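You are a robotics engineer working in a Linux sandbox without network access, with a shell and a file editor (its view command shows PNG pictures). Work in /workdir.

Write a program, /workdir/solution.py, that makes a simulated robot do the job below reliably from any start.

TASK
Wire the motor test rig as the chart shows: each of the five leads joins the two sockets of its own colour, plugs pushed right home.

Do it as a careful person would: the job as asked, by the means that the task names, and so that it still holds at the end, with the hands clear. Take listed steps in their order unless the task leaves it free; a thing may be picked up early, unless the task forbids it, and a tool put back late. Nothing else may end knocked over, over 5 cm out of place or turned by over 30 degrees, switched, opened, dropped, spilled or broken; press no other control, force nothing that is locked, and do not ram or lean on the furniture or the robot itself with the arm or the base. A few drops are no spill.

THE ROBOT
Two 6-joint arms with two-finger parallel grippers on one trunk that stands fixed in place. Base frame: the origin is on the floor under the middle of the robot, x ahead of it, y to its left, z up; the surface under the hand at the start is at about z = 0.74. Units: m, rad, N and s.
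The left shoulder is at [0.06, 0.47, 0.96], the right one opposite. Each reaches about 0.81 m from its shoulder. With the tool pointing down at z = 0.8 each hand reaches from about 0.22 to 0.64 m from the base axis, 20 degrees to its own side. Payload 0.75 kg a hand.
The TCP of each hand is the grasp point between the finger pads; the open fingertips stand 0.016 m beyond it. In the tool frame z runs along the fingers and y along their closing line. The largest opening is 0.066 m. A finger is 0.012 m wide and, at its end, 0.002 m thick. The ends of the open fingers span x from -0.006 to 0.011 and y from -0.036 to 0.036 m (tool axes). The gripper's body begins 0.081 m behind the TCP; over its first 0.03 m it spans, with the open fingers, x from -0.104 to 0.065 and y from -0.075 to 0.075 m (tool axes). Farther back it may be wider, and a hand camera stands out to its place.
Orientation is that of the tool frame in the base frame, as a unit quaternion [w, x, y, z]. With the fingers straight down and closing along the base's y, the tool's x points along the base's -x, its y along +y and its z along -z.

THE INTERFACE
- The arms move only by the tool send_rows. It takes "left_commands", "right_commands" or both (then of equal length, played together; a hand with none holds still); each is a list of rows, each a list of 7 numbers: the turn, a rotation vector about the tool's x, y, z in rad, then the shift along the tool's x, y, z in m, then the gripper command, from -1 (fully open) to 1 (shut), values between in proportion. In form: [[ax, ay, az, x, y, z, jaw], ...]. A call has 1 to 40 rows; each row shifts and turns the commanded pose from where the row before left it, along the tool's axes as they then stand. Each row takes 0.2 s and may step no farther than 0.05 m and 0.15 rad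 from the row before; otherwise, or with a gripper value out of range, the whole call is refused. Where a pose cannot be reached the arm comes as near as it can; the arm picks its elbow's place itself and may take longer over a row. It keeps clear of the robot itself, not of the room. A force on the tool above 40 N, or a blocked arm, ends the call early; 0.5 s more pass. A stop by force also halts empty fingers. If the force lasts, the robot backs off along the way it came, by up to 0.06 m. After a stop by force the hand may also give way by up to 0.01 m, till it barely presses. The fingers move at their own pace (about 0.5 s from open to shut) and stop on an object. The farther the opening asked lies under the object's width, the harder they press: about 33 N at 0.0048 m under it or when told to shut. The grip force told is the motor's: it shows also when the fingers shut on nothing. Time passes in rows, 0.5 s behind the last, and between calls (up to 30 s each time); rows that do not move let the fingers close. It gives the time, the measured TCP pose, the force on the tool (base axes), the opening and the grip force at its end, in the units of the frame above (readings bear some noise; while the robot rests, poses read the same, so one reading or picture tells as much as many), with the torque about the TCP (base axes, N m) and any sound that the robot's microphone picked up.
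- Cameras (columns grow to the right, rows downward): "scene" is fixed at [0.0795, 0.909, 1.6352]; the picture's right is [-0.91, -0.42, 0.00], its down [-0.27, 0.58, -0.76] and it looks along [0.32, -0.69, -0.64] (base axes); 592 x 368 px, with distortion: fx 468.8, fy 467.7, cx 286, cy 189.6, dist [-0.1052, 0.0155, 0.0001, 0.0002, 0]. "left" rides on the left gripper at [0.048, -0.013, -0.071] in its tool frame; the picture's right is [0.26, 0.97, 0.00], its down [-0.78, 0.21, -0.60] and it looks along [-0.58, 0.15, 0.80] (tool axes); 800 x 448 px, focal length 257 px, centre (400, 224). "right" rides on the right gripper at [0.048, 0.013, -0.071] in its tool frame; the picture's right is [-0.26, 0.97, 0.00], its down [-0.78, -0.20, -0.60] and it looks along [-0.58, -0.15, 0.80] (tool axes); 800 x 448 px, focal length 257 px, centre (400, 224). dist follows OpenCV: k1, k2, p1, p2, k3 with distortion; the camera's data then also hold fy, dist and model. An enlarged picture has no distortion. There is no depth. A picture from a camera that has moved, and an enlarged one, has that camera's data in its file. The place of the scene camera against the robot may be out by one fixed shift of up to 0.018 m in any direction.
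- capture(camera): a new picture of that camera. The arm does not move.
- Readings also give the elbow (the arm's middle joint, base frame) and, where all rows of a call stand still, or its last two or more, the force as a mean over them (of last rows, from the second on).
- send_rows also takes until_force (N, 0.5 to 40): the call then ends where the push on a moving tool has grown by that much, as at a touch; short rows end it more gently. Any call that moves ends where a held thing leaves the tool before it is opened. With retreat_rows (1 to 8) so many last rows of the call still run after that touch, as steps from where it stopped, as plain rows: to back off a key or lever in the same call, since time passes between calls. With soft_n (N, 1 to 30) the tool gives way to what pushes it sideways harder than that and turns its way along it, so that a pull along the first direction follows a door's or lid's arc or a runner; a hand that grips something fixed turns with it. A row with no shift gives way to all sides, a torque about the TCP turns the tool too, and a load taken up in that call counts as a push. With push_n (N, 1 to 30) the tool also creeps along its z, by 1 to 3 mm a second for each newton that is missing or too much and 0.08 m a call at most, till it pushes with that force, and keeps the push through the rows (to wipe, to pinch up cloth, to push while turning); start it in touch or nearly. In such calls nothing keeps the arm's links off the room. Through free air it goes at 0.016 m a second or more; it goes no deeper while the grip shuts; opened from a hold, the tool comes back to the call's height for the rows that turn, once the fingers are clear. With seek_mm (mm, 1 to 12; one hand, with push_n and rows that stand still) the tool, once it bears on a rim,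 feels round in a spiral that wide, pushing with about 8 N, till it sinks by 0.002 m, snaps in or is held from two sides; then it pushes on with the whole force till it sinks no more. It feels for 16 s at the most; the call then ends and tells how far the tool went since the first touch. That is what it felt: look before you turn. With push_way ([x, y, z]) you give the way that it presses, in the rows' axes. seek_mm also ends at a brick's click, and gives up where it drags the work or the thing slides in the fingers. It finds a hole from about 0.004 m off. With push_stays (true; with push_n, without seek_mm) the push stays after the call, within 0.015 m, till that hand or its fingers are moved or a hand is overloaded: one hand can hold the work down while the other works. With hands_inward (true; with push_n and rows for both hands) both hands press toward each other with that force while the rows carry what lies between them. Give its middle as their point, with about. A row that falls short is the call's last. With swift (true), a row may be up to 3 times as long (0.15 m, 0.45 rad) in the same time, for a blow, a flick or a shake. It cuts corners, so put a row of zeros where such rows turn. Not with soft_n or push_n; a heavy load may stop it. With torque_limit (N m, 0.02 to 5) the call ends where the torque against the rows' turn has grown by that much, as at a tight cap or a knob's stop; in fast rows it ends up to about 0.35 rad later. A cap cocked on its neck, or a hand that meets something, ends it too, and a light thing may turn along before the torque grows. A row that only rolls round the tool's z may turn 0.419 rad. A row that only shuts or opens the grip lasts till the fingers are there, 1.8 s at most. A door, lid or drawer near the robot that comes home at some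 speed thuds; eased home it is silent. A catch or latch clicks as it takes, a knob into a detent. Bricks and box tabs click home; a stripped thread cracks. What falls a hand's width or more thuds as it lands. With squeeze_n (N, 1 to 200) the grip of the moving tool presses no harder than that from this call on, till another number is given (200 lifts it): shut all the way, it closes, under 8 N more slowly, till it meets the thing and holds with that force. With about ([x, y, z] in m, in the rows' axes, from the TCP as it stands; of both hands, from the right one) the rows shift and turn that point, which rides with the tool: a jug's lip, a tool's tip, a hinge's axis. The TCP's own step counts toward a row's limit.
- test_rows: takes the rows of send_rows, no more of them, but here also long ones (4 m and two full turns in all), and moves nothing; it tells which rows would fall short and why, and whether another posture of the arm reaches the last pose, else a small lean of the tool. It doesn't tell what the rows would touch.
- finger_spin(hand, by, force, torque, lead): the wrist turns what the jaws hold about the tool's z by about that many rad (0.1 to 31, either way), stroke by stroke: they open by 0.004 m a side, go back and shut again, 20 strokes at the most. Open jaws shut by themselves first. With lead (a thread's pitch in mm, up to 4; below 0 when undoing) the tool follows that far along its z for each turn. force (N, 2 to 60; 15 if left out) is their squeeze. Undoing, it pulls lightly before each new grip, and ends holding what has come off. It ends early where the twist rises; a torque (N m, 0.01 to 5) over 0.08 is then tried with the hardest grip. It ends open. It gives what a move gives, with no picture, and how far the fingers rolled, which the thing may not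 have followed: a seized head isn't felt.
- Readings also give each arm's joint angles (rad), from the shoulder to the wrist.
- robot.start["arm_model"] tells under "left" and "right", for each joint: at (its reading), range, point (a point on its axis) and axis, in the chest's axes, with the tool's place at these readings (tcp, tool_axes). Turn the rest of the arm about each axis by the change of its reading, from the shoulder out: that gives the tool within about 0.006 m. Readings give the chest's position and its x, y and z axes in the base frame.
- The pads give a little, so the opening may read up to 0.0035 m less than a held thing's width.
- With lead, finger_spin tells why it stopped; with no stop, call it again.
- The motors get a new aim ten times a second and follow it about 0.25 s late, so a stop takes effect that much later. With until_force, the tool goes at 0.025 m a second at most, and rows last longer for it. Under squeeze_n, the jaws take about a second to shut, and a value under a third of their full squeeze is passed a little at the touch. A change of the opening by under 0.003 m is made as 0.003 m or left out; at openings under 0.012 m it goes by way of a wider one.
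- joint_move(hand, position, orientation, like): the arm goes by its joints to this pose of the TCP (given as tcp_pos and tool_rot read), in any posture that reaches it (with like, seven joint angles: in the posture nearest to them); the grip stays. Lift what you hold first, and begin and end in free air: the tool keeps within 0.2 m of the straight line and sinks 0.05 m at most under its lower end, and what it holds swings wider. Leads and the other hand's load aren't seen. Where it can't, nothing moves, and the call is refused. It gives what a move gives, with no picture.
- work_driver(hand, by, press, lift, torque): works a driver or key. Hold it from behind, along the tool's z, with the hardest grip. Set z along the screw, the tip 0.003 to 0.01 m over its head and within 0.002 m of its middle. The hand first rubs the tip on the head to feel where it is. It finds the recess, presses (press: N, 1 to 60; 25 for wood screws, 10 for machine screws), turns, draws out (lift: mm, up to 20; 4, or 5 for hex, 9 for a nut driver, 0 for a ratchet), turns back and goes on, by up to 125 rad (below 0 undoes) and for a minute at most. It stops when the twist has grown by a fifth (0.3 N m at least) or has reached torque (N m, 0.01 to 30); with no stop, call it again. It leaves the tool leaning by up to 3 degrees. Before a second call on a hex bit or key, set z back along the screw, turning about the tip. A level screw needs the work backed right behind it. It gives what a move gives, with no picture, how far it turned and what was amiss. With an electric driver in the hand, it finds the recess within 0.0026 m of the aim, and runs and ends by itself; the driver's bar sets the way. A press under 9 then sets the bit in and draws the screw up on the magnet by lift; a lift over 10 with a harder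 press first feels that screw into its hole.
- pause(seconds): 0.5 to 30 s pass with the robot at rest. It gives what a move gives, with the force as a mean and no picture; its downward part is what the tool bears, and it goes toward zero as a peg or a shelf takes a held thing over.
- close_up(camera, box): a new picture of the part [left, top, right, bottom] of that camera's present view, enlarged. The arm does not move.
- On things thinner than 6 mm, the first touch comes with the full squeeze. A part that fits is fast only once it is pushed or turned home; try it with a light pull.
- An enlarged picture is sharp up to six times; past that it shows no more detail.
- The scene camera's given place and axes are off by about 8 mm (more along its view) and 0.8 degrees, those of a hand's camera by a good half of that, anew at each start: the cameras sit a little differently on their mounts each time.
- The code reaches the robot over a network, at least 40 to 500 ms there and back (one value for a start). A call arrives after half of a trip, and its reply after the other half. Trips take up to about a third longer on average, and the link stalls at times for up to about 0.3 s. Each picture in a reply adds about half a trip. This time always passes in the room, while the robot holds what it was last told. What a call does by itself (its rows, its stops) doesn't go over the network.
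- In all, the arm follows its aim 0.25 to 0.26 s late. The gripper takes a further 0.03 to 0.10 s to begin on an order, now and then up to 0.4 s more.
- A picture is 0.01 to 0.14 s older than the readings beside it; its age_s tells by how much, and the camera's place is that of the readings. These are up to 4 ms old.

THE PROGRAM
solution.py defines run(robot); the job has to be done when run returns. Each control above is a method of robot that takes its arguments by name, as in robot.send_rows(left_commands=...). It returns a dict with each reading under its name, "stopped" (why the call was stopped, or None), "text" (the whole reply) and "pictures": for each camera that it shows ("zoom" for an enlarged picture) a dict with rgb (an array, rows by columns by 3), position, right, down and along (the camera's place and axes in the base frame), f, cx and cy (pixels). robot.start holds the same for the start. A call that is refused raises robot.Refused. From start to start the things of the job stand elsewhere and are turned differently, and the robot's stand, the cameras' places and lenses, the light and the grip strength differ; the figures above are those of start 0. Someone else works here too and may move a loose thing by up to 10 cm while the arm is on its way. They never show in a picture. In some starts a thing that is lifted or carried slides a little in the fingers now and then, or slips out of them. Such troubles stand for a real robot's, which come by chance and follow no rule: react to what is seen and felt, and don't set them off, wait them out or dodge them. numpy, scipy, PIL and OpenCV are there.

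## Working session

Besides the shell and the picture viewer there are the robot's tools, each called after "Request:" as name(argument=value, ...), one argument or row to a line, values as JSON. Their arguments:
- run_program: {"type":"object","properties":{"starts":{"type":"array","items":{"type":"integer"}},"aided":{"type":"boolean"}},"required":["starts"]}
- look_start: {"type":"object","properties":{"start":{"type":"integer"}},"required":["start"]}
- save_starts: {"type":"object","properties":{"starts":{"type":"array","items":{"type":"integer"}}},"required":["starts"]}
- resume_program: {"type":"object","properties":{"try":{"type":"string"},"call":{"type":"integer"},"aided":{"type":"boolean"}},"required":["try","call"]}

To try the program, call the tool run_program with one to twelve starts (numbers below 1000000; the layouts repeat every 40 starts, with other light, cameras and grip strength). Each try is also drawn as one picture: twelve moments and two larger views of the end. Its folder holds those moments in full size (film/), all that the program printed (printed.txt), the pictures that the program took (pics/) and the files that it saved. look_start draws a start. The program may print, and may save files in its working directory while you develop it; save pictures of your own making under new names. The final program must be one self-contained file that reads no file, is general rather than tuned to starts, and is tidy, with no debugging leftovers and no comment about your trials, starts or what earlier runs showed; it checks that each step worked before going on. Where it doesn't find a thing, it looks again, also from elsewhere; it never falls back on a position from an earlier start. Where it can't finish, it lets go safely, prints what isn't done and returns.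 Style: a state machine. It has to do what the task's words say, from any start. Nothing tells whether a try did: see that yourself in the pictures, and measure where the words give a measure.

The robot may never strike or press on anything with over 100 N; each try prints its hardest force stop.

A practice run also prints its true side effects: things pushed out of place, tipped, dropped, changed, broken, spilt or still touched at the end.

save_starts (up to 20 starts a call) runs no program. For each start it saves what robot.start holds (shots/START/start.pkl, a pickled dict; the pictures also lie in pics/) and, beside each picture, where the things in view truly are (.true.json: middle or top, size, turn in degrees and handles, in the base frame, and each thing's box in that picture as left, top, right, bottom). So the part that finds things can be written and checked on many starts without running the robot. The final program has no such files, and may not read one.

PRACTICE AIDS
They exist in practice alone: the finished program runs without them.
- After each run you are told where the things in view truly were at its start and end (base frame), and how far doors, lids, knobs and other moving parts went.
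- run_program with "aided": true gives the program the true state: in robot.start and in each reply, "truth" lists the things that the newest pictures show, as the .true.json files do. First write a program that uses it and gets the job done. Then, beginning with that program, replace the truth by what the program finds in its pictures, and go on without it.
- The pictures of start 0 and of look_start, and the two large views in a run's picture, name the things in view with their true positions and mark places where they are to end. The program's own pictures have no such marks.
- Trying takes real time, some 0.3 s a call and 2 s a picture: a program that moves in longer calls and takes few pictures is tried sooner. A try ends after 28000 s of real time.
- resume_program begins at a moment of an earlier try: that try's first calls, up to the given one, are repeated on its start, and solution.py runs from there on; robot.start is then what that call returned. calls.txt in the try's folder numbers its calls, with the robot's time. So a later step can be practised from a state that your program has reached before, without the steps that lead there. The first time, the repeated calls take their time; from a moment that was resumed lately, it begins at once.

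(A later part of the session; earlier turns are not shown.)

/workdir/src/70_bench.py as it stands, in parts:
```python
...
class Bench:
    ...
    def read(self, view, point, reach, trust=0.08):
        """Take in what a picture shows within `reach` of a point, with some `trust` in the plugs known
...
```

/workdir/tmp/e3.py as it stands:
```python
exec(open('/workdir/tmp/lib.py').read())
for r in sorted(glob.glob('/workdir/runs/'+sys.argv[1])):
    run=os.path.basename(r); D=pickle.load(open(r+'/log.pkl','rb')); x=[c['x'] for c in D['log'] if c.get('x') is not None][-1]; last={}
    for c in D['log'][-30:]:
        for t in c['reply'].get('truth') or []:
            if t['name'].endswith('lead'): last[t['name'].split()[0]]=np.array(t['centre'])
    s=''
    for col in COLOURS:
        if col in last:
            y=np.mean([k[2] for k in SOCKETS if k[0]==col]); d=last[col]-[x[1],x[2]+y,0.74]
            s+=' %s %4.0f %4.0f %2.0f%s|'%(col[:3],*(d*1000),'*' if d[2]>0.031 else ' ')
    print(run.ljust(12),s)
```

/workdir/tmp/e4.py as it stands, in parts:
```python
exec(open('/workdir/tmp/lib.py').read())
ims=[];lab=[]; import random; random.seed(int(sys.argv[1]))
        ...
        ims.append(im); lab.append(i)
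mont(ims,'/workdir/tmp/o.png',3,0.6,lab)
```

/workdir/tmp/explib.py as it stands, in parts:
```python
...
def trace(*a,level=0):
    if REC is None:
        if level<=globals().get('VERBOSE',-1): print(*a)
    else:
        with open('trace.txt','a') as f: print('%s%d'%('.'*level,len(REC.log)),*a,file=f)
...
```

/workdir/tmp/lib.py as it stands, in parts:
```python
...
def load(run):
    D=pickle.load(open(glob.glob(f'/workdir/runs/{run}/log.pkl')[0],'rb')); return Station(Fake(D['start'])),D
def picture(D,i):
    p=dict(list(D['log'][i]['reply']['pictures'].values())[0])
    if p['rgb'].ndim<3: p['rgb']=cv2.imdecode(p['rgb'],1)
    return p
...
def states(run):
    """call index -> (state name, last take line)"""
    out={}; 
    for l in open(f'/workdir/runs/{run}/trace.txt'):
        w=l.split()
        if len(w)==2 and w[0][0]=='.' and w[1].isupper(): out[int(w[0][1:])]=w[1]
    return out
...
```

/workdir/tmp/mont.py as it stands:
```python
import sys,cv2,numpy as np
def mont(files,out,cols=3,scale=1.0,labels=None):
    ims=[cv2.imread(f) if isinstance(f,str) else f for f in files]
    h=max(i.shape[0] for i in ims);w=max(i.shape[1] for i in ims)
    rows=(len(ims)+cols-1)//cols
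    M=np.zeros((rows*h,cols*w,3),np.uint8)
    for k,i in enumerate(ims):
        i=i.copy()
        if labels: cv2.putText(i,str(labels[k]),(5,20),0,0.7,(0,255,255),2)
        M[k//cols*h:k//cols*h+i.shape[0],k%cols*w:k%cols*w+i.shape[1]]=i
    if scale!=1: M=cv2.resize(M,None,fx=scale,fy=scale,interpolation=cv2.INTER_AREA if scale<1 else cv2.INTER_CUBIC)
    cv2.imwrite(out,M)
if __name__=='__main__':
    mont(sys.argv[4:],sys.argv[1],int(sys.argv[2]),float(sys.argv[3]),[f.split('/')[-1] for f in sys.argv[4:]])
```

Request:
run_program(
  starts=[22,29,24,18,67,55,49,44,51,56,50,61],
  aided=true,
)

```text
start 22: the program ran to its end; ended at 1038 s after 576 calls; force stops 0; side effects: none; picture: runs/020_start22/film.png
truly, at the start (base frame, m): blue lead middle [0.246, 0.04, 0.742]; blue plug middle [0.229, 0.208, 0.745], turned 6.0 degrees; blue plug middle [0.263, -0.129, 0.745], turned -73.0 degrees; red lead middle [0.341, 0.114, 0.742]; red plug middle [0.349, 0.283, 0.745], turned 173.0 degrees; red plug middle [0.333, -0.055, 0.745], turned -1.0 degrees; green lead middle [0.368, -0.039, 0.742]; green plug middle [0.352, 0.129, 0.745], turned -174.0 degrees; green plug middle [0.385, -0.207, 0.745], turned 7.0 degrees; black lead middle [0.473, -0.023, 0.742]; black plug middle [0.482, 0.145, 0.745], turned 176.0 degrees; black plug middle [0.465, -0.192, 0.745], turned -2.0 degrees; yellow lead middle [0.392, 0.066, 0.742]; yellow plug middle [0.394, 0.234, 0.745], turned 174.0 degrees; yellow plug middle [0.427, -0.097, 0.745], turned 150.0 degrees; wiring chart middle [0.691, 0.056, 0.873], turned -90.0 degrees
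truly, at the end (base frame, m): blue lead middle [0.427, -0.063, 0.773]; blue plug middle [0.484, 0.065, 0.778], turned 91.0 degrees; blue plug middle [0.484, -0.186, 0.778], turned -101.0 degrees; red lead middle [0.4, 0.189, 0.765]; red plug middle [0.484, 0.271, 0.778], turned 87.0 degrees; red plug middle [0.484, 0.106, 0.778], turned 32.0 degrees; green lead middle [0.397, -0.08, 0.76]; green plug middle [0.484, -0.017, 0.778], turned -90.0 degrees; green plug middle [0.484, -0.145, 0.778], turned 103.0 degrees; black lead middle [0.43, 0.217, 0.767]; black plug middle [0.484, 0.23, 0.778], turned -90.0 degrees; black plug middle [0.484, 0.147, 0.778], turned -91.0 degrees; yellow lead middle [0.408, -0.035, 0.759]; yellow plug middle [0.484, 0.024, 0.778], turned 91.0 degrees; yellow plug middle [0.484, -0.104, 0.778], turned 101.0 degrees; clutch nut middle [0.31, -0.52, 0.746], turned -90.0 degrees
seated 10 picks 15 troubles 0 real 1162 cpu 28

start 29: the program ran to its end; ended at 1446 s after 782 calls; force stops 1, the hardest at 40 N; side effects: none; picture: runs/020_start29/film.png
truly, at the start (base frame, m): blue lead middle [0.308, 0.172, 0.742]; blue plug middle [0.313, 0.341, 0.745], turned -1.0 degrees; blue plug middle [0.302, 0.003, 0.745], turned -2.0 degrees; red lead middle [0.492, 0.223, 0.743]; red plug middle [0.44, 0.385, 0.745], turned 178.0 degrees; red plug middle [0.51, 0.055, 0.745], turned 37.0 degrees; green lead middle [0.371, 0.054, 0.742]; green plug middle [0.401, 0.221, 0.745], turned 170.0 degrees; green plug middle [0.343, -0.112, 0.745], turned -9.0 degrees; black lead middle [0.437, 0.141, 0.742]; black plug middle [0.443, 0.31, 0.745], turned 177.0 degrees; black plug middle [0.432, -0.028, 0.745],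 turned -1.0 degrees; yellow lead middle [0.459, 0.044, 0.742]; yellow plug middle [0.474, 0.212, 0.745], turned 173.0 degrees; yellow plug middle [0.445, -0.125, 0.745], turned -4.0 degrees; scrap tray middle [0.5, -0.375, 0.751], turned -90.0 degrees
truly, at the end (base frame, m): blue lead middle [0.478, -0.013, 0.773]; blue plug middle [0.534, 0.115, 0.778], turned -89.0 degrees; blue plug middle [0.534, -0.136, 0.778], turned -90.0 degrees; red lead middle [0.449, 0.242, 0.758]; red plug middle [0.534, 0.321, 0.778], turned 89.0 degrees; red plug middle [0.534, 0.156, 0.778], turned 99.0 degrees; green lead middle [0.491, 0.022, 0.779]; green plug middle [0.534, 0.034, 0.778], turned -92.0 degrees; green plug middle [0.534, -0.094, 0.778], turned -93.0 degrees; black lead middle [0.492, 0.175, 0.779]; black plug middle [0.534, 0.279, 0.778], turned -88.0 degrees; black plug middle [0.534, 0.196, 0.778], turned 89.0 degrees; yellow lead middle [0.451, -0.009, 0.759]; yellow plug middle [0.534, 0.074, 0.778], turned -90.0 degrees; yellow plug middle [0.534, -0.054, 0.778], turned -90.0 degrees; clutch nut middle [0.36, -0.47, 0.746], turned -90.0 degrees
push: stopped in row 4 (right hand): the force on the tool passed its limit at 40 N (the readings are from after the stop); the commanded pose is now the measured one
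fetch: stopped in row 11 (left hand): the held thing left the tool; the commanded pose is now the measured one
fetch: stopped in row 21 (left hand): the arm was blocked; the commanded pose is now the measured one
seated 10 picks 24 troubles 2 real 1649 cpu 39

start 24: the program ran to its end; ended at 873 s after 529 calls; force stops 1, the hardest at 40 N; side effects: none; picture: runs/020_start24/film.png
truly, at the start (base frame, m): blue lead middle [0.355, -0.103, 0.742]; blue plug middle [0.305, 0.059, 0.745], turned 18.0 degrees; blue plug middle [0.404, -0.265, 0.745], turned 16.0 degrees; red lead middle [0.384, 0.128, 0.742]; red plug middle [0.397, 0.296, 0.745], turned -158.0 degrees; red plug middle [0.373, -0.039, 0.745], turned -11.0 degrees; green lead middle [0.395, -0.01, 0.742]; green plug middle [0.391, 0.158, 0.745], turned -176.0 degrees; green plug middle [0.384, -0.178, 0.745], turned 0.0 degrees; black lead middle [0.516, 0.19, 0.742]; black plug middle [0.51, 0.358, 0.745], turned -179.0 degrees; black plug middle [0.524, 0.021, 0.745], turned 3.0 degrees; yellow lead middle [0.482, 0.062, 0.742]; yellow plug middle [0.474, 0.23, 0.745], turned -179.0 degrees; yellow plug middle [0.492, -0.107, 0.745], turned 58.0 degrees; scrap tray middle [0.5, -0.425, 0.751], turned -90.0 degrees
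truly, at the end (base frame, m): blue lead middle [0.477, -0.062, 0.772]; blue plug middle [0.534, 0.065, 0.778], turned 91.0 degrees; blue plug middle [0.534, -0.186, 0.778], turned -91.0 degrees; red lead middle [0.45, 0.192, 0.768]; red plug middle [0.534, 0.271, 0.778], turned -32.0 degrees; red plug middle [0.534, 0.106, 0.778], turned 91.0 degrees; green lead middle [0.446, -0.078, 0.763]; green plug middle [0.534, -0.017, 0.778], turned -91.0 degrees; green plug middle [0.534, -0.145, 0.778], turned 116.0 degrees; black lead middle [0.446, 0.199, 0.761]; black plug middle [0.534, 0.23, 0.778], turned 86.0 degrees; black plug middle [0.534, 0.147, 0.778], turned 90.0 degrees; yellow lead middle [0.448, -0.037, 0.759]; yellow plug middle [0.534, 0.024, 0.778], turned -90.0 degrees; yellow plug middle [0.534, -0.104, 0.778], turned -92.0 degrees; clutch nut middle [0.36, -0.52, 0.746], turned -90.0 degrees
push: stopped in row 2 (left hand): the force on the tool passed its limit at 40 N (the readings are from after the stop); the commanded pose is now the measured one
seated 10 picks 17 troubles 0 real 1007 cpu 26

start 18: the program ran to its end; ended at 944 s after 640 calls; force stops 0; side effects: none; picture: runs/020_start18/film.png
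truly, at the start (base frame, m): blue lead middle [0.324, 0.004, 0.742]; blue plug middle [0.343, 0.172, 0.745], turned -6.0 degrees; blue plug middle [0.306, -0.164, 0.745], turned -6.0 degrees; red lead middle [0.411, 0.074, 0.742]; red plug middle [0.463, 0.234, 0.745], turned 145.0 degrees; red plug middle [0.377, -0.093, 0.745], turned 121.0 degrees; green lead middle [0.408, -0.141, 0.742]; green plug middle [0.407, 0.028, 0.745], turned 179.0 degrees; green plug middle [0.41, -0.31, 0.745], turned 2.0 degrees; black lead middle [0.461, -0.149, 0.742]; black plug middle [0.44, 0.019, 0.745], turned -173.0 degrees; black plug middle [0.484, -0.316, 0.745], turned 7.0 degrees; yellow lead middle [0.501, 0.016, 0.742]; yellow plug middle [0.521, 0.184, 0.745], turned 168.0 degrees; yellow plug middle [0.487, -0.152, 0.745], turned -4.0 degrees; wiring chart middle [0.748, -0.052, 0.873], turned -91.0 degrees
truly, at the end (base frame, m): blue lead middle [0.507, -0.173, 0.782]; blue plug middle [0.533, -0.035, 0.778], turned -89.0 degrees; blue plug middle [0.534, -0.286, 0.778], turned -89.0 degrees; red lead middle [0.449, 0.087, 0.765]; red plug middle [0.534, 0.171, 0.778], turned -77.0 degrees; red plug middle [0.534, 0.007, 0.778], turned 89.0 degrees; green lead middle [0.446, -0.18, 0.764]; green plug middle [0.534, -0.117, 0.778], turned 81.0 degrees; green plug middle [0.534, -0.245, 0.778], turned 92.0 degrees; black lead middle [0.446, 0.083, 0.759]; black plug middle [0.534, 0.13, 0.778], turned -87.0 degrees; black plug middle [0.534, 0.047, 0.778], turned 85.0 degrees; yellow lead middle [0.446, -0.138, 0.766]; yellow plug middle [0.534, -0.076, 0.778], turned 93.0 degrees; yellow plug middle [0.534, -0.204, 0.778], turned 95.0 degrees; clutch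 nut middle [0.36, -0.62, 0.746], turned -90.0 degrees
seated 10 picks 15 troubles 0 real 1307 cpu 29

start 67: the program ran to its end; ended at 1502 s after 705 calls; force stops 0; side effects: none; picture: runs/020_start67/film.png
truly, at the start (base frame, m): blue lead middle [0.209, -0.076, 0.742]; blue plug middle [0.219, 0.092, 0.745], turned -3.0 degrees; blue plug middle [0.198, -0.245, 0.745], turned -4.0 degrees; red lead middle [0.251, 0.056, 0.742]; red plug middle [0.224, 0.223, 0.745], turned -177.0 degrees; red plug middle [0.278, -0.111, 0.745], turned 11.0 degrees; green lead middle [0.391, -0.156, 0.742]; green plug middle [0.417, 0.011, 0.745], turned 173.0 degrees; green plug middle [0.366, -0.323, 0.745], turned -6.0 degrees; black lead middle [0.375, 0.022, 0.743]; black plug middle [0.344, 0.188, 0.745], turned -170.0 degrees; black plug middle [0.407, -0.144, 0.746], turned -79.0 degrees; yellow lead middle [0.335, -0.078, 0.743]; yellow plug middle [0.387, 0.082, 0.746], turned -101.0 degrees; yellow plug middle [0.283, -0.239, 0.745], turned -16.0 degrees; scrap tray middle [0.4, -0.525, 0.751], turned -90.0 degrees
truly, at the end (base frame, m): blue lead middle [0.376, -0.163, 0.778]; blue plug middle [0.434, -0.035, 0.778], turned -90.0 degrees; blue plug middle [0.434, -0.286, 0.778], turned -90.0 degrees; red lead middle [0.404, 0.122, 0.803]; red plug middle [0.434, 0.006, 0.778], turned 90.0 degrees; red plug middle [0.434, 0.171, 0.778], turned -90.0 degrees; green lead middle [0.348, -0.174, 0.764]; green plug middle [0.434, -0.117, 0.778], turned 91.0 degrees; green plug middle [0.434, -0.245, 0.778], turned 102.0 degrees; black lead middle [0.35, 0.105, 0.759]; black plug middle [0.434, 0.129, 0.778], turned -90.0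 degrees; black plug middle [0.434, 0.047, 0.778], turned -90.0 degrees; yellow lead middle [0.349, -0.145, 0.765]; yellow plug middle [0.434, -0.076, 0.778], turned 90.0 degrees; yellow plug middle [0.434, -0.204, 0.778], turned -95.0 degrees; scrap tray middle [0.4, -0.525, 0.751], turned -90.0 degrees
seated 10 picks 21 troubles 0 real 1684 cpu 44

start 55: the program ran to its end; ended at 976 s after 634 calls; force stops 1, the hardest at 40 N; side effects: none; picture: runs/020_start55/film.png
truly, at the start (base frame, m): blue lead middle [0.374, -0.071, 0.742]; blue plug middle [0.329, 0.092, 0.745], turned 16.0 degrees; blue plug middle [0.419, -0.234, 0.745], turned 15.0 degrees; red lead middle [0.501, 0.154, 0.743]; red plug middle [0.456, 0.316, 0.745], turned -166.0 degrees; red plug middle [0.539, -0.01, 0.746], turned 8.0 degrees; green lead middle [0.387, 0.082, 0.742]; green plug middle [0.379, 0.251, 0.745], turned -177.0 degrees; green plug middle [0.396, -0.087, 0.745], turned 4.0 degrees; black lead middle [0.433, 0.028, 0.742]; black plug middle [0.431, 0.197, 0.745], turned 180.0 degrees; black plug middle [0.436, -0.141, 0.745], turned 2.0 degrees; yellow lead middle [0.51, 0.087, 0.743]; yellow plug middle [0.528, 0.253, 0.745], turned -179.0 degrees; yellow plug middle [0.473, -0.077, 0.745], turned -5.0 degrees; scrap tray middle [0.5, -0.425, 0.751], turned -90.0 degrees
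truly, at the end (base frame, m): blue lead middle [0.477, -0.063, 0.775]; blue plug middle [0.534, 0.065, 0.778], turned -92.0 degrees; blue plug middle [0.534, -0.186, 0.778], turned 86.0 degrees; red lead middle [0.45, 0.189, 0.765]; red plug middle [0.534, 0.271, 0.778], turned 87.0 degrees; red plug middle [0.534, 0.106, 0.778], turned 87.0 degrees; green lead middle [0.447, -0.08, 0.761]; green plug middle [0.534, -0.017, 0.778], turned 91.0 degrees; green plug middle [0.534, -0.145, 0.778], turned 95.0 degrees; black lead middle [0.445, 0.192, 0.762]; black plug middle [0.534, 0.23, 0.778], turned -62.0 degrees; black plug middle [0.534, 0.147, 0.778], turned 90.0 degrees; yellow lead middle [0.448, -0.031, 0.759]; yellow plug middle [0.534, 0.024, 0.778], turned -90.0 degrees; yellow plug middle [0.534, -0.104, 0.778], turned -89.0 degrees; clutch nut middle [0.36, -0.52, 0.746], turned -90.0 degrees
push: stopped in row 2 (left hand): the force on the tool passed its limit at 40 N (the readings are from after the stop); the commanded pose is now the measured one
seated 10 picks 12 troubles 0 real 1153 cpu 25

start 49: the program ran to its end; ended at 831 s after 543 calls; force stops 0; side effects: none; picture: runs/020_start49/film.png
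truly, at the start (base frame, m): blue lead middle [0.253, -0.02, 0.742]; blue plug middle [0.239, 0.149, 0.745], turned 5.0 degrees; blue plug middle [0.267, -0.188, 0.745], turned 5.0 degrees; red lead middle [0.428, -0.202, 0.742]; red plug middle [0.457, -0.035, 0.745], turned 164.0 degrees; red plug middle [0.399, -0.368, 0.745], turned -8.0 degrees; green lead middle [0.332, -0.154, 0.743]; green plug middle [0.351, 0.014, 0.746], turned -29.0 degrees; green plug middle [0.315, -0.322, 0.745], turned 175.0 degrees; black lead middle [0.355, -0.08, 0.742]; black plug middle [0.331, 0.087, 0.745], turned -174.0 degrees; black plug middle [0.381, -0.247, 0.745], turned 9.0 degrees; yellow lead middle [0.401, -0.038, 0.742]; yellow plug middle [0.381, 0.13, 0.745], turned -175.0 degrees; yellow plug middle [0.422, -0.205, 0.745], turned 8.0 degrees
truly, at the end (base frame, m): blue lead middle [0.426, -0.213, 0.776]; blue plug middle [0.484, -0.085, 0.778], turned 119.0 degrees; blue plug middle [0.484, -0.336, 0.778], turned 90.0 degrees; red lead middle [0.402, 0.038, 0.768]; red plug middle [0.484, 0.12, 0.778], turned -105.0 degrees; red plug middle [0.484, -0.044, 0.778], turned 89.0 degrees; green lead middle [0.4, -0.218, 0.763]; green plug middle [0.484, -0.167, 0.778], turned 86.0 degrees; green plug middle [0.484, -0.295, 0.778], turned 91.0 degrees; black lead middle [0.395, 0.034, 0.76]; black plug middle [0.484, 0.08, 0.778], turned -91.0 degrees; black plug middle [0.484, -0.003, 0.778], turned -89.0 degrees; yellow lead middle [0.397, -0.196, 0.765]; yellow plug middle [0.484, -0.126, 0.778], turned 17.0 degrees; yellow plug middle [0.484, -0.254, 0.778], turned 91.0 degrees; scrap tray middle [0.45, -0.575, 0.751], turned -90.0 degrees
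seated 10 picks 14 troubles 0 real 999 cpu 24

start 44: the program ran to its end; ended at 1608 s after 970 calls; force stops 4, the hardest at 40 N; side effects: none; picture: runs/020_start44/film.png
truly, at the start (base frame, m): blue lead middle [0.226, 0.111, 0.745]; blue plug middle [0.247, 0.277, 0.746], turned 179.0 degrees; blue plug middle [0.222, -0.056, 0.746], turned 5.0 degrees; red lead middle [0.236, -0.014, 0.743]; red plug middle [0.264, 0.144, 0.746], turned -109.0 degrees; red plug middle [0.253, -0.18, 0.745], turned -172.0 degrees; green lead middle [0.32, 0.129, 0.742]; green plug middle [0.328, 0.298, 0.745], turned 178.0 degrees; green plug middle [0.314, -0.04, 0.745], turned -1.0 degrees; black lead middle [0.388, 0.1, 0.742]; black plug middle [0.368, 0.268, 0.745], turned -177.0 degrees; black plug middle [0.409, -0.068, 0.745], turned 9.0 degrees; yellow lead middle [0.386, -0.029, 0.744]; yellow plug middle [0.416, 0.137, 0.746], turned -125.0 degrees; yellow plug middle [0.369, -0.197, 0.745], turned -2.0 degrees; wiring chart middle [0.645, 0.04, 0.873], turned -90.0 degrees
truly, at the end (base frame, m): blue lead middle [0.377, -0.055, 0.779]; blue plug middle [0.434, -0.186, 0.778], turned 89.0 degrees; blue plug middle [0.434, 0.065, 0.778], turned 92.0 degrees; red lead middle [0.375, 0.15, 0.772]; red plug middle [0.433, 0.271, 0.778], turned 65.0 degrees; red plug middle [0.433, 0.106, 0.778], turned -108.0 degrees; green lead middle [0.362, -0.051, 0.761]; green plug middle [0.434, -0.017, 0.778], turned -89.0 degrees; green plug middle [0.434, -0.145, 0.778], turned -168.0 degrees; black lead middle [0.396, 0.13, 0.767]; black plug middle [0.434, 0.229, 0.778], turned -89.0 degrees; black plug middle [0.434, 0.147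, 0.778], turned 93.0 degrees; yellow lead middle [0.368, -0.015, 0.757]; yellow plug middle [0.434, 0.024, 0.778], turned -88.0 degrees; yellow plug middle [0.434, -0.104, 0.778], turned -91.0 degrees; clutch nut middle [0.26, -0.52, 0.746], turned -90.0 degrees
fetch: stopped in row 20 (left hand): the force on the tool passed its limit at 40 N (the readings are from after the stop); the commanded pose is now the measured one
fetch: stopped in row 1 (left hand): the force on the tool passed its limit at 40 N (the readings are from after the stop); the commanded pose is now the measured one
fetch: stopped in row 15 (left hand): the force on the tool passed its limit at 40 N (the readings are from after the stop); the commanded pose is now the measured one
fetch: stopped in row 14 (right hand): the force on the tool passed its limit at 40 N (the readings are from after the stop); the commanded pose is now the measured one
seated 10 picks 30 troubles 4 real 1890 cpu 49

start 51: the program ran to its end; ended at 879 s after 591 calls; force stops 0; side effects: none; picture: runs/020_start51/film.png
truly, at the start (base frame, m): blue lead middle [0.248, -0.048, 0.742]; blue plug middle [0.256, 0.121, 0.745], turned -2.0 degrees; blue plug middle [0.241, -0.217, 0.745], turned 44.0 degrees; red lead middle [0.318, -0.109, 0.742]; red plug middle [0.315, 0.06, 0.745], turned 175.0 degrees; red plug middle [0.32, -0.278, 0.745], turned 3.0 degrees; green lead middle [0.467, -0.015, 0.742]; green plug middle [0.459, 0.154, 0.745], turned -177.0 degrees; green plug middle [0.476, -0.184, 0.745], turned 11.0 degrees; black lead middle [0.399, -0.071, 0.742]; black plug middle [0.396, 0.097, 0.745], turned -180.0 degrees; black plug middle [0.403, -0.24, 0.745], turned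 2.0 degrees; yellow lead middle [0.463, -0.091, 0.743]; yellow plug middle [0.472, 0.079, 0.745], turned -8.0 degrees; yellow plug middle [0.475, -0.259, 0.745], turned 149.0 degrees; wiring chart middle [0.696, -0.098, 0.873], turned -89.0 degrees
truly, at the end (base frame, m): blue lead middle [0.426, -0.163, 0.772]; blue plug middle [0.484, -0.035, 0.778], turned 91.0 degrees; blue plug middle [0.484, -0.286, 0.778], turned -94.0 degrees; red lead middle [0.4, 0.089, 0.767]; red plug middle [0.484, 0.171, 0.778], turned -90.0 degrees; red plug middle [0.484, 0.006, 0.778], turned -90.0 degrees; green lead middle [0.398, -0.182, 0.76]; green plug middle [0.484, -0.117, 0.778], turned -90.0 degrees; green plug middle [0.484, -0.245, 0.778], turned -90.0 degrees; black lead middle [0.395, 0.093, 0.761]; black plug middle [0.484, 0.13, 0.778], turned 89.0 degrees; black plug middle [0.484, 0.047, 0.778], turned 91.0 degrees; yellow lead middle [0.398, -0.143, 0.759]; yellow plug middle [0.484, -0.076, 0.778], turned 89.0 degrees; yellow plug middle [0.484, -0.204, 0.778], turned -95.0 degrees; scrap tray middle [0.45, -0.525, 0.751], turned -90.0 degrees
seated 10 picks 14 troubles 0 real 1091 cpu 28

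start 56: the program ran to its end; ended at 1452 s after 879 calls; force stops 0; side effects: none; picture: runs/020_start56/film.png
truly, at the start (base frame, m): blue lead middle [0.328, 0.101, 0.743]; blue plug middle [0.312, 0.269, 0.745], turned -176.0 degrees; blue plug middle [0.316, -0.065, 0.745], turned -152.0 degrees; red lead middle [0.34, 0.007, 0.743]; red plug middle [0.306, 0.171, 0.746], turned 15.0 degrees; red plug middle [0.346, -0.16, 0.745], turned -175.0 degrees; green lead middle [0.512, -0.041, 0.742]; green plug middle [0.517, 0.128, 0.745], turned 179.0 degrees; green plug middle [0.51, -0.21, 0.745], turned -2.0 degrees; black lead middle [0.424, 0.118, 0.742]; black plug middle [0.409, 0.286, 0.745], turned -175.0 degrees; black plug middle [0.441, -0.05, 0.745], turned 6.0 degrees; yellow lead middle [0.506, 0.078, 0.744]; yellow plug middle [0.492, 0.246, 0.745], turned -177.0 degrees; yellow plug middle [0.529, -0.089, 0.745], turned -44.0 degrees; scrap tray middle [0.5, -0.425, 0.751], turned -90.0 degrees
truly, at the end (base frame, m): blue lead middle [0.492, -0.048, 0.781]; blue plug middle [0.534, 0.065, 0.778], turned -90.0 degrees; blue plug middle [0.534, -0.185, 0.778], turned -90.0 degrees; red lead middle [0.504, 0.148, 0.782]; red plug middle [0.534, 0.27, 0.778], turned -89.0 degrees; red plug middle [0.534, 0.106, 0.778], turned -90.0 degrees; green lead middle [0.475, -0.053, 0.757]; green plug middle [0.534, -0.017, 0.778], turned -92.0 degrees; green plug middle [0.534, -0.145, 0.778], turned -90.0 degrees; black lead middle [0.46, 0.218, 0.782]; black plug middle [0.533, 0.229, 0.778], turned 83.0 degrees; black plug middle [0.534, 0.147, 0.778], turned 90.0 degrees; yellow lead middle [0.45, -0.041, 0.758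]; yellow plug middle [0.534, 0.024, 0.778], turned -89.0 degrees; yellow plug middle [0.534, -0.104, 0.778], turned -90.0 degrees; clutch nut middle [0.36, -0.52, 0.746], turned -90.0 degrees
fetch: stopped in row 27 (left hand): the arm was blocked; the commanded pose is now the measured one
seated 10 picks 23 troubles 1 real 1750 cpu 42

start 50: the program ran to its end; ended at 923 s after 589 calls; force stops 0; side effects: none; picture: runs/020_start50/film.png
truly, at the start (base frame, m): blue lead middle [0.268, -0.114, 0.742]; blue plug middle [0.291, 0.053, 0.745], turned -7.0 degrees; blue plug middle [0.245, -0.282, 0.745], turned -8.0 degrees; red lead middle [0.453, -0.007, 0.742]; red plug middle [0.459, 0.162, 0.745], turned 96.0 degrees; red plug middle [0.445, -0.176, 0.745], turned 25.0 degrees; green lead middle [0.363, -0.115, 0.742]; green plug middle [0.36, 0.054, 0.745], turned -179.0 degrees; green plug middle [0.368, -0.284, 0.745], turned 3.0 degrees; black lead middle [0.391, 0.004, 0.742]; black plug middle [0.404, 0.173, 0.745], turned 175.0 degrees; black plug middle [0.378, -0.164, 0.745], turned -4.0 degrees; yellow lead middle [0.428, -0.106, 0.742]; yellow plug middle [0.439, 0.062, 0.745], turned 173.0 degrees; yellow plug middle [0.419, -0.275, 0.745], turned 0.0 degrees; wiring chart middle [0.697, -0.13, 0.873], turned -90.0 degrees
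truly, at the end (base frame, m): blue lead middle [0.43, -0.165, 0.773]; blue plug middle [0.484, -0.035, 0.778], turned 90.0 degrees; blue plug middle [0.484, -0.286, 0.778], turned -90.0 degrees; red lead middle [0.401, 0.089, 0.762]; red plug middle [0.484, 0.171, 0.778], turned 74.0 degrees; red plug middle [0.484, 0.006, 0.778], turned 88.0 degrees; green lead middle [0.399, -0.176, 0.761]; green plug middle [0.484, -0.117, 0.778], turned -17.0 degrees; green plug middle [0.484, -0.245, 0.778], turned 92.0 degrees; black lead middle [0.393, 0.094, 0.764]; black plug middle [0.484, 0.13, 0.778], turned 90.0 degrees; black plug middle [0.484, 0.047, 0.778], turned 90.0 degrees; yellow lead middle [0.4, -0.145, 0.757]; yellow plug middle [0.484, -0.076, 0.778], turned 86.0 degrees; clutch nut middle [0.31, -0.62, 0.746], turned -90.0 degrees; scrap tray middle [0.45, -0.525, 0.751], turned -90.0 degrees
seated 10 picks 15 troubles 0 real 1100 cpu 28

start 61: the program ran to its end; ended at 1064 s after 539 calls; force stops 1, the hardest at 40 N; side effects: none; picture: runs/020_start61/film.png
truly, at the start (base frame, m): blue lead middle [0.338, -0.198, 0.742]; blue plug middle [0.322, -0.031, 0.745], turned -8.0 degrees; blue plug middle [0.359, -0.365, 0.745], turned -8.0 degrees; red lead middle [0.345, -0.126, 0.744]; red plug middle [0.369, 0.041, 0.745], turned -160.0 degrees; red plug middle [0.326, -0.292, 0.745], turned -28.0 degrees; green lead middle [0.439, 0.014, 0.745]; green plug middle [0.494, 0.174, 0.745], turned 161.0 degrees; green plug middle [0.406, -0.151, 0.745], turned -10.0 degrees; black lead middle [0.474, 0.029, 0.742]; black plug middle [0.438, 0.192, 0.745], turned -167.0 degrees; black plug middle [0.511, -0.136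, 0.745], turned 9.0 degrees; yellow lead middle [0.531, -0.126, 0.743]; yellow plug middle [0.514, 0.044, 0.745], turned 167.0 degrees; yellow plug middle [0.514, -0.294, 0.745], turned 11.0 degrees
truly, at the end (base frame, m): blue lead middle [0.476, -0.163, 0.772]; blue plug middle [0.534, -0.035, 0.778], turned 93.0 degrees; blue plug middle [0.534, -0.286, 0.778], turned 90.0 degrees; red lead middle [0.451, 0.085, 0.762]; red plug middle [0.534, 0.171, 0.778], turned -81.0 degrees; red plug middle [0.534, 0.006, 0.778], turned 89.0 degrees; green lead middle [0.447, -0.188, 0.766]; green plug middle [0.534, -0.117, 0.778], turned 90.0 degrees; green plug middle [0.534, -0.245, 0.778], turned 90.0 degrees; black lead middle [0.447, 0.081, 0.768]; black plug middle [0.534, 0.13, 0.778], turned 90.0 degrees; black plug middle [0.534, 0.047, 0.778], turned 90.0 degrees; yellow lead middle [0.454, -0.119, 0.758]; yellow plug middle [0.534, -0.076, 0.778], turned -90.0 degrees; yellow plug middle [0.534, -0.204, 0.778], turned 90.0 degrees; clutch nut middle [0.36, -0.62, 0.746], turned -90.0 degrees
push: stopped in row 2 (left hand): the force on the tool passed its limit at 40 N (the readings are from after the stop); the commanded pose is now the measured one
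seated 10 picks 14 troubles 0 real 1191 cpu 26
```

```bash
cd /workdir && python3 tmp/ev.py '020_start44' '020_start29' '020_start56' '020_start67' | cut -c1-330; python3 tmp/e3.py '020_*' | grep -E "start(44|29|56|67|18|22) "
```

```text
== 020_start44 yel5 gre8 bla2 gre6 red3 
  233 fetch yellow 336.5 -133.9; fetch cost 15.4 least 14.3 21; pinch left 321.5 -72.2 heading -93 tilt 28 off 1.1 -3.8 0.6 w 0.0 to 324.7 204.1; drawn w 0.0
   s 
  269 fetch yellow 329.8 -131.5; fetch cost 17.8 least 17.1 21; pinch left 323.5 -86.2 heading -77 tilt 28 off 0.1 -0.5 -2.3 w 0.0018 to 355.0 174.2; 284 STOP  stopped in row 20 (left hand): the force on the tool passed its limit at 40 N (the readin
   bla1 red0 Fyel Fyel s Fyel yel7 Fblu s blu4 
  530 fetch blue 265.3 66.8; fetch cost 12.8 least 11.6 20; 541 STOP  stopped in row 1 (left hand): the force on the tool passed its limit at 40 N (the reading
  547 fetch blue 276.2 59.8; fetch cost 13.7 least 11.7 21; pinch left 372.8 138.3 heading -38 tilt 15 off 1.0 1.1 0.2 w 0.0 to 388.6 -8.0; drawn w 0.0
  565 fetch blue 285.0 52.6; fetch cost 14.9 least 13.3 21; pinch left 355.3 177.9 heading 87 tilt 15 off 2.0 0.5 -0.0 w 0.0 to 355.1 179.8; drawn w 0.0
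  583 fetch blue 289.2 53.8; fetch cost 13.3 least 12.8 20; pinch left 330.8 188.1 heading 36 tilt 15 off 2.0 -1.9 1.3 w 0.0 to 328.7 87.8; drawn w 0.0
  601 take blue 306.7 50.9 -115 -> 9 left 27 0 relay; grip 19 off -0.5 -1.5 -0.3 w 0.0097; lay 294.2 54.2 45
  619 fetch blue 331.0 65.4; fetch cost 14.0 least 14.0 16; pinch left 312.4 159.1 heading 71 tilt 15 off 1.8 -0.2 0.2 w 0.0026 to 326.4 29.5; 631 STOP  stopped in row 15 (left hand): the force on the tool passed its limit at 40 N (the readin
   s Fblu? 
  687 take blue 289.0 -24.4 -85 -> 9 right 17 8; grip 19 off -1.1 1.5 -1.0 w 0.0099; line; in; push; 740 socket -0.1 0.0 -2.0 0; 743 socket -0.1 0.0 -2.0 0; 746 socket -0.1 0.0 -2.0 0; 752 socket 1.0 0.95 1.7 0; press 6; NOSNAP(17.4)
   s 
  790 fetch blue 372.1 85.3; fetch cost 8.8 least 4.8 20; pinch right 389.6 -49.8 heading 66 tilt 15 off -2.8 2.4 1.9 w 0.0 to 387.5 -210.9; drawn w 0.0
  812 fetch blue 372.1 82.7; fetch cost 10.4 least 4.8 21; pinch right 391.1 49.3 heading 39 tilt 15 off 1.3 1.6 -1.1 w 0.0 to 389.3 -242.2; drawn w 0.0
  834 fetch blue 373.7 93.2; fetch cost 6.2 least 5.7 21; pinch right 374.3 -16.0 heading 98 tilt 15 off 0.9 0.8 -1.0 w 0.0 to 384.8 -300.5; 849 STOP  stopped in row 14 (right hand): the force on the tool passed its limit at 40 N (the readi
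  855 fetch blue 373.3 33.0; fetch cost 6.1 least 6.0 20; pinch right 325.3 -117.8 heading -67 tilt 15 off 0.4 -0.0 -0.7 w 0.0 to 327.4 -189.7; drawn w 0.0
   Fblu s blu4 
  970 END picks 30 troubles 4
== 020_start29 red3 s gre6 bla2 blu4 
  219 take yellow 471.9 216.0 87 -> 5 left 22 -8; buried
   Fyel s 
  247 take yellow 436.4 75.8 80 -> 5 left 17 -8; grip 19 off 1.6 0.2 -1.0 w 0.0101; line; MISS; line; in; push
  298 take yellow 384.2 -170.6 -93 -> 7 right 22 0; grip 19 off 0.7 0.3 1.1 w 0.0103; line; in; 326 STOP  stopped in row 4 (right hand): the force on the tool passed its limit at 40 N (the readin; push
   blu9 
  372 fetch black 434.3 323.5; fetch cost 12.4 least 12.3 22; pinch left 460.6 124.6 heading 24 tilt 15 off 0.8 -2.6 1.2 w 0.0079 to 459.7 296.4; 384 STOP  stopped in row 11 (left hand): the held thing left the tool; the commanded pose is now th
   Fbla s red0 
  449 fetch black 288.7 151.1; fetch cost 12.4 least 11.4 22; pinch left 424.9 124.0 heading 12 tilt 40 off 0.4 -1.7 -0.3 w 0.0024 to 482.5 323.9; 463 STOP  stopped in row 21 (left hand): the arm was blocked; the commanded pose is now the measure
  469 fetch black 402.1 288.3; fetch cost 5.4 least 4.7 16; pinch left 433.3 172.5 heading -66 tilt 15 off 4.6 2.4 1.3 w 0.0 to 397.2 290.1; drawn w 0.0
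  487 fetch black 404.2 293.2; fetch cost 6.9 least 6.1 15; pinch left 456.4 156.7 heading -46 tilt 15 off 4.6 2.1 1.9 w 0.0 to 428.5 261.0; drawn w 0.0
   Fgre s bla1 Fgre s Fgre s Fgre Fgre 
  643 take green 392.9 154.6 -179 -> 8 left 17 0 relay; grip 19 off 2.4 -0.2 0.7 w 0.0098; lay 355.7 69.7 46
  661 take green 381.4 104.7 40 -> 8 right 32 8; grip 19 off 0.7 0.7 -0.8 w 0.0098; line; in; push; 718 socket 1.0 0.95 1.7 0; press 6; NOSNAP(23.9)
  782 END picks 24 troubles 2
== 020_start56 yel5 s gre6 bla1 red0 yel7 Fbla gre8 bla2 s red3 blu4 Fblu Fblu Fblu 
  479 fetch blue 364.9 160.4; fetch cost 19.5 least 18.6 18; pinch left 411.7 195.5 heading -91 tilt 28 off 1.6 0.9 -3.2 w 0.0025 to 367.6 -99.1; 491 STOP  stopped in row 27 (left hand): the arm was blocked; the commanded pose is now the measure
   Fblu 
  521 take blue 384.0 119.0 -68 -> 9 left 12 0 relay; grip 19 off 1.3 -1.3 1.4 w 0.0103; lay 352.3 23.2 0
  539 take blue 352.7 37.1 -40 -> 9 right 17 8; grip 19 off -0.1 0.2 -0.7 w 0.0099; line; in; push; 582 socket -0.1 0.0 -1.0 0; 585 socket -0.1 0.0 -2.0 0; 588 socket -0.1 0.0 -2.0 0
   s Fbla Fbla 
  660 take black 350.5 68.6 57 -> 1 left 22 -8; grip 19 off 1.7 0.2 1.1 w 0.0099; line; in; push; 696 socket 0.64 0.29 7.1 2; 710 socket -0.04 0.0 9.9 -6; 713 socket -0.0 0.0 16.0 0; 716 socket -0.0 0.0 15.9 6
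   s Fbla? Fbla 
  811 take black 343.8 278.5 -142 -> 2 left 22 0; grip 19 off -1.4 2.5 1.8 w 0.0099; line; in; push; 856 socket 0.92 0.43 4.3 -2
  879 END picks 23 troubles 1
== 020_start67 Fblu s gre8 yel7 blu9 Fyel Fgre yel5 bla1 Fred Fbla Fred s 
  400 fetch red None; fetch cost 2.0 least 1.5 23; pinch right 233.9 -335.7 heading 153 tilt 15 off 0.0 2.3 -0.3 w 0.0 to 294.1 -124.6; drawn w 0.0
   Fbla bla2 
  471 fetch red 296.4 -203.7; fetch cost 4.5 least 2.2 21; pinch right 384.1 -172.3 heading -49 tilt 15 off 0.8 0.6 -0.1 w 0.0 to 301.7 -220.5; drawn w 0.0
   Fgre red3 red0 Fgre gre6 blu4 
  705 END picks 21 troubles 0
020_start18   bla  -96    1 19 | red  -93    5 25 | yel  -96    8 26 | gre  -96    7 24 | blu  -35   -7 42*|
020_start22   bla  -66   27 27 | red  -96   -1 25 | yel  -88    3 19 | gre  -99   -1 20 | blu  -69   -4 33*|
020_start29   bla  -54  -73 39*| red  -97   -6 18 | yel  -95  -29 19 | gre  -55   43 39*| blu  -68  -12 33*|
020_start44   bla  -50  -58 27 | red  -71  -38 32*| yel  -78   25 17 | gre  -84   30 21 | blu  -69    6 39*|
020_start56   bla  -88   33 42*| red  -44  -37 42*| yel  -98    2 18 | gre  -73   31 17 | blu  -56   15 41*|
020_start67   bla  -99    9 19 | red  -45   26 63*| yel -100  -13 25 | gre -101   -1 24 | blu  -73  -11 38*|
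```

```bash
cd /workdir && cat > tmp/ov.py <<'E'
exec(open('/workdir/tmp/lib.py').read())
# ov.py RUN lo hi cols scale: the overview pictures
run=sys.argv[1]; st,D=load(run); ims=[];lab=[]; L=[l.split() for l in open(f'/workdir/runs/{run}/trace.txt') if l[0]!='.']
O=[n for n,w in enumerate(L) if w[1]=='layers'][int(sys.argv[2]):int(sys.argv[3])]
for n in O:
    i=int(L[n][0])-1; nx=next((w for w in L[n:] if w[1] in('take','fetch','END')),None)
    im=(255*(picture(D,i)['rgb'][::-1,::-1,::-1]/255.)**0.75).astype(np.uint8).copy()
    cv2.putText(im,' '.join(L[n][2:]),(5,405),0,0.9,(128,0,128),2); cv2.putText(im,'next '+' '.join(nx[1:5]+nx[6:8]),(5,438),0,0.9,(0,0,0),2)
    ims.append(im); lab.append(i)
mont(ims,'/workdir/tmp/o.png',int(sys.argv[4]),float(sys.argv[5]),lab)
E
python3 tmp/ov.py 020_start29 0 12 3 0.6
```

```text
(no output)
```

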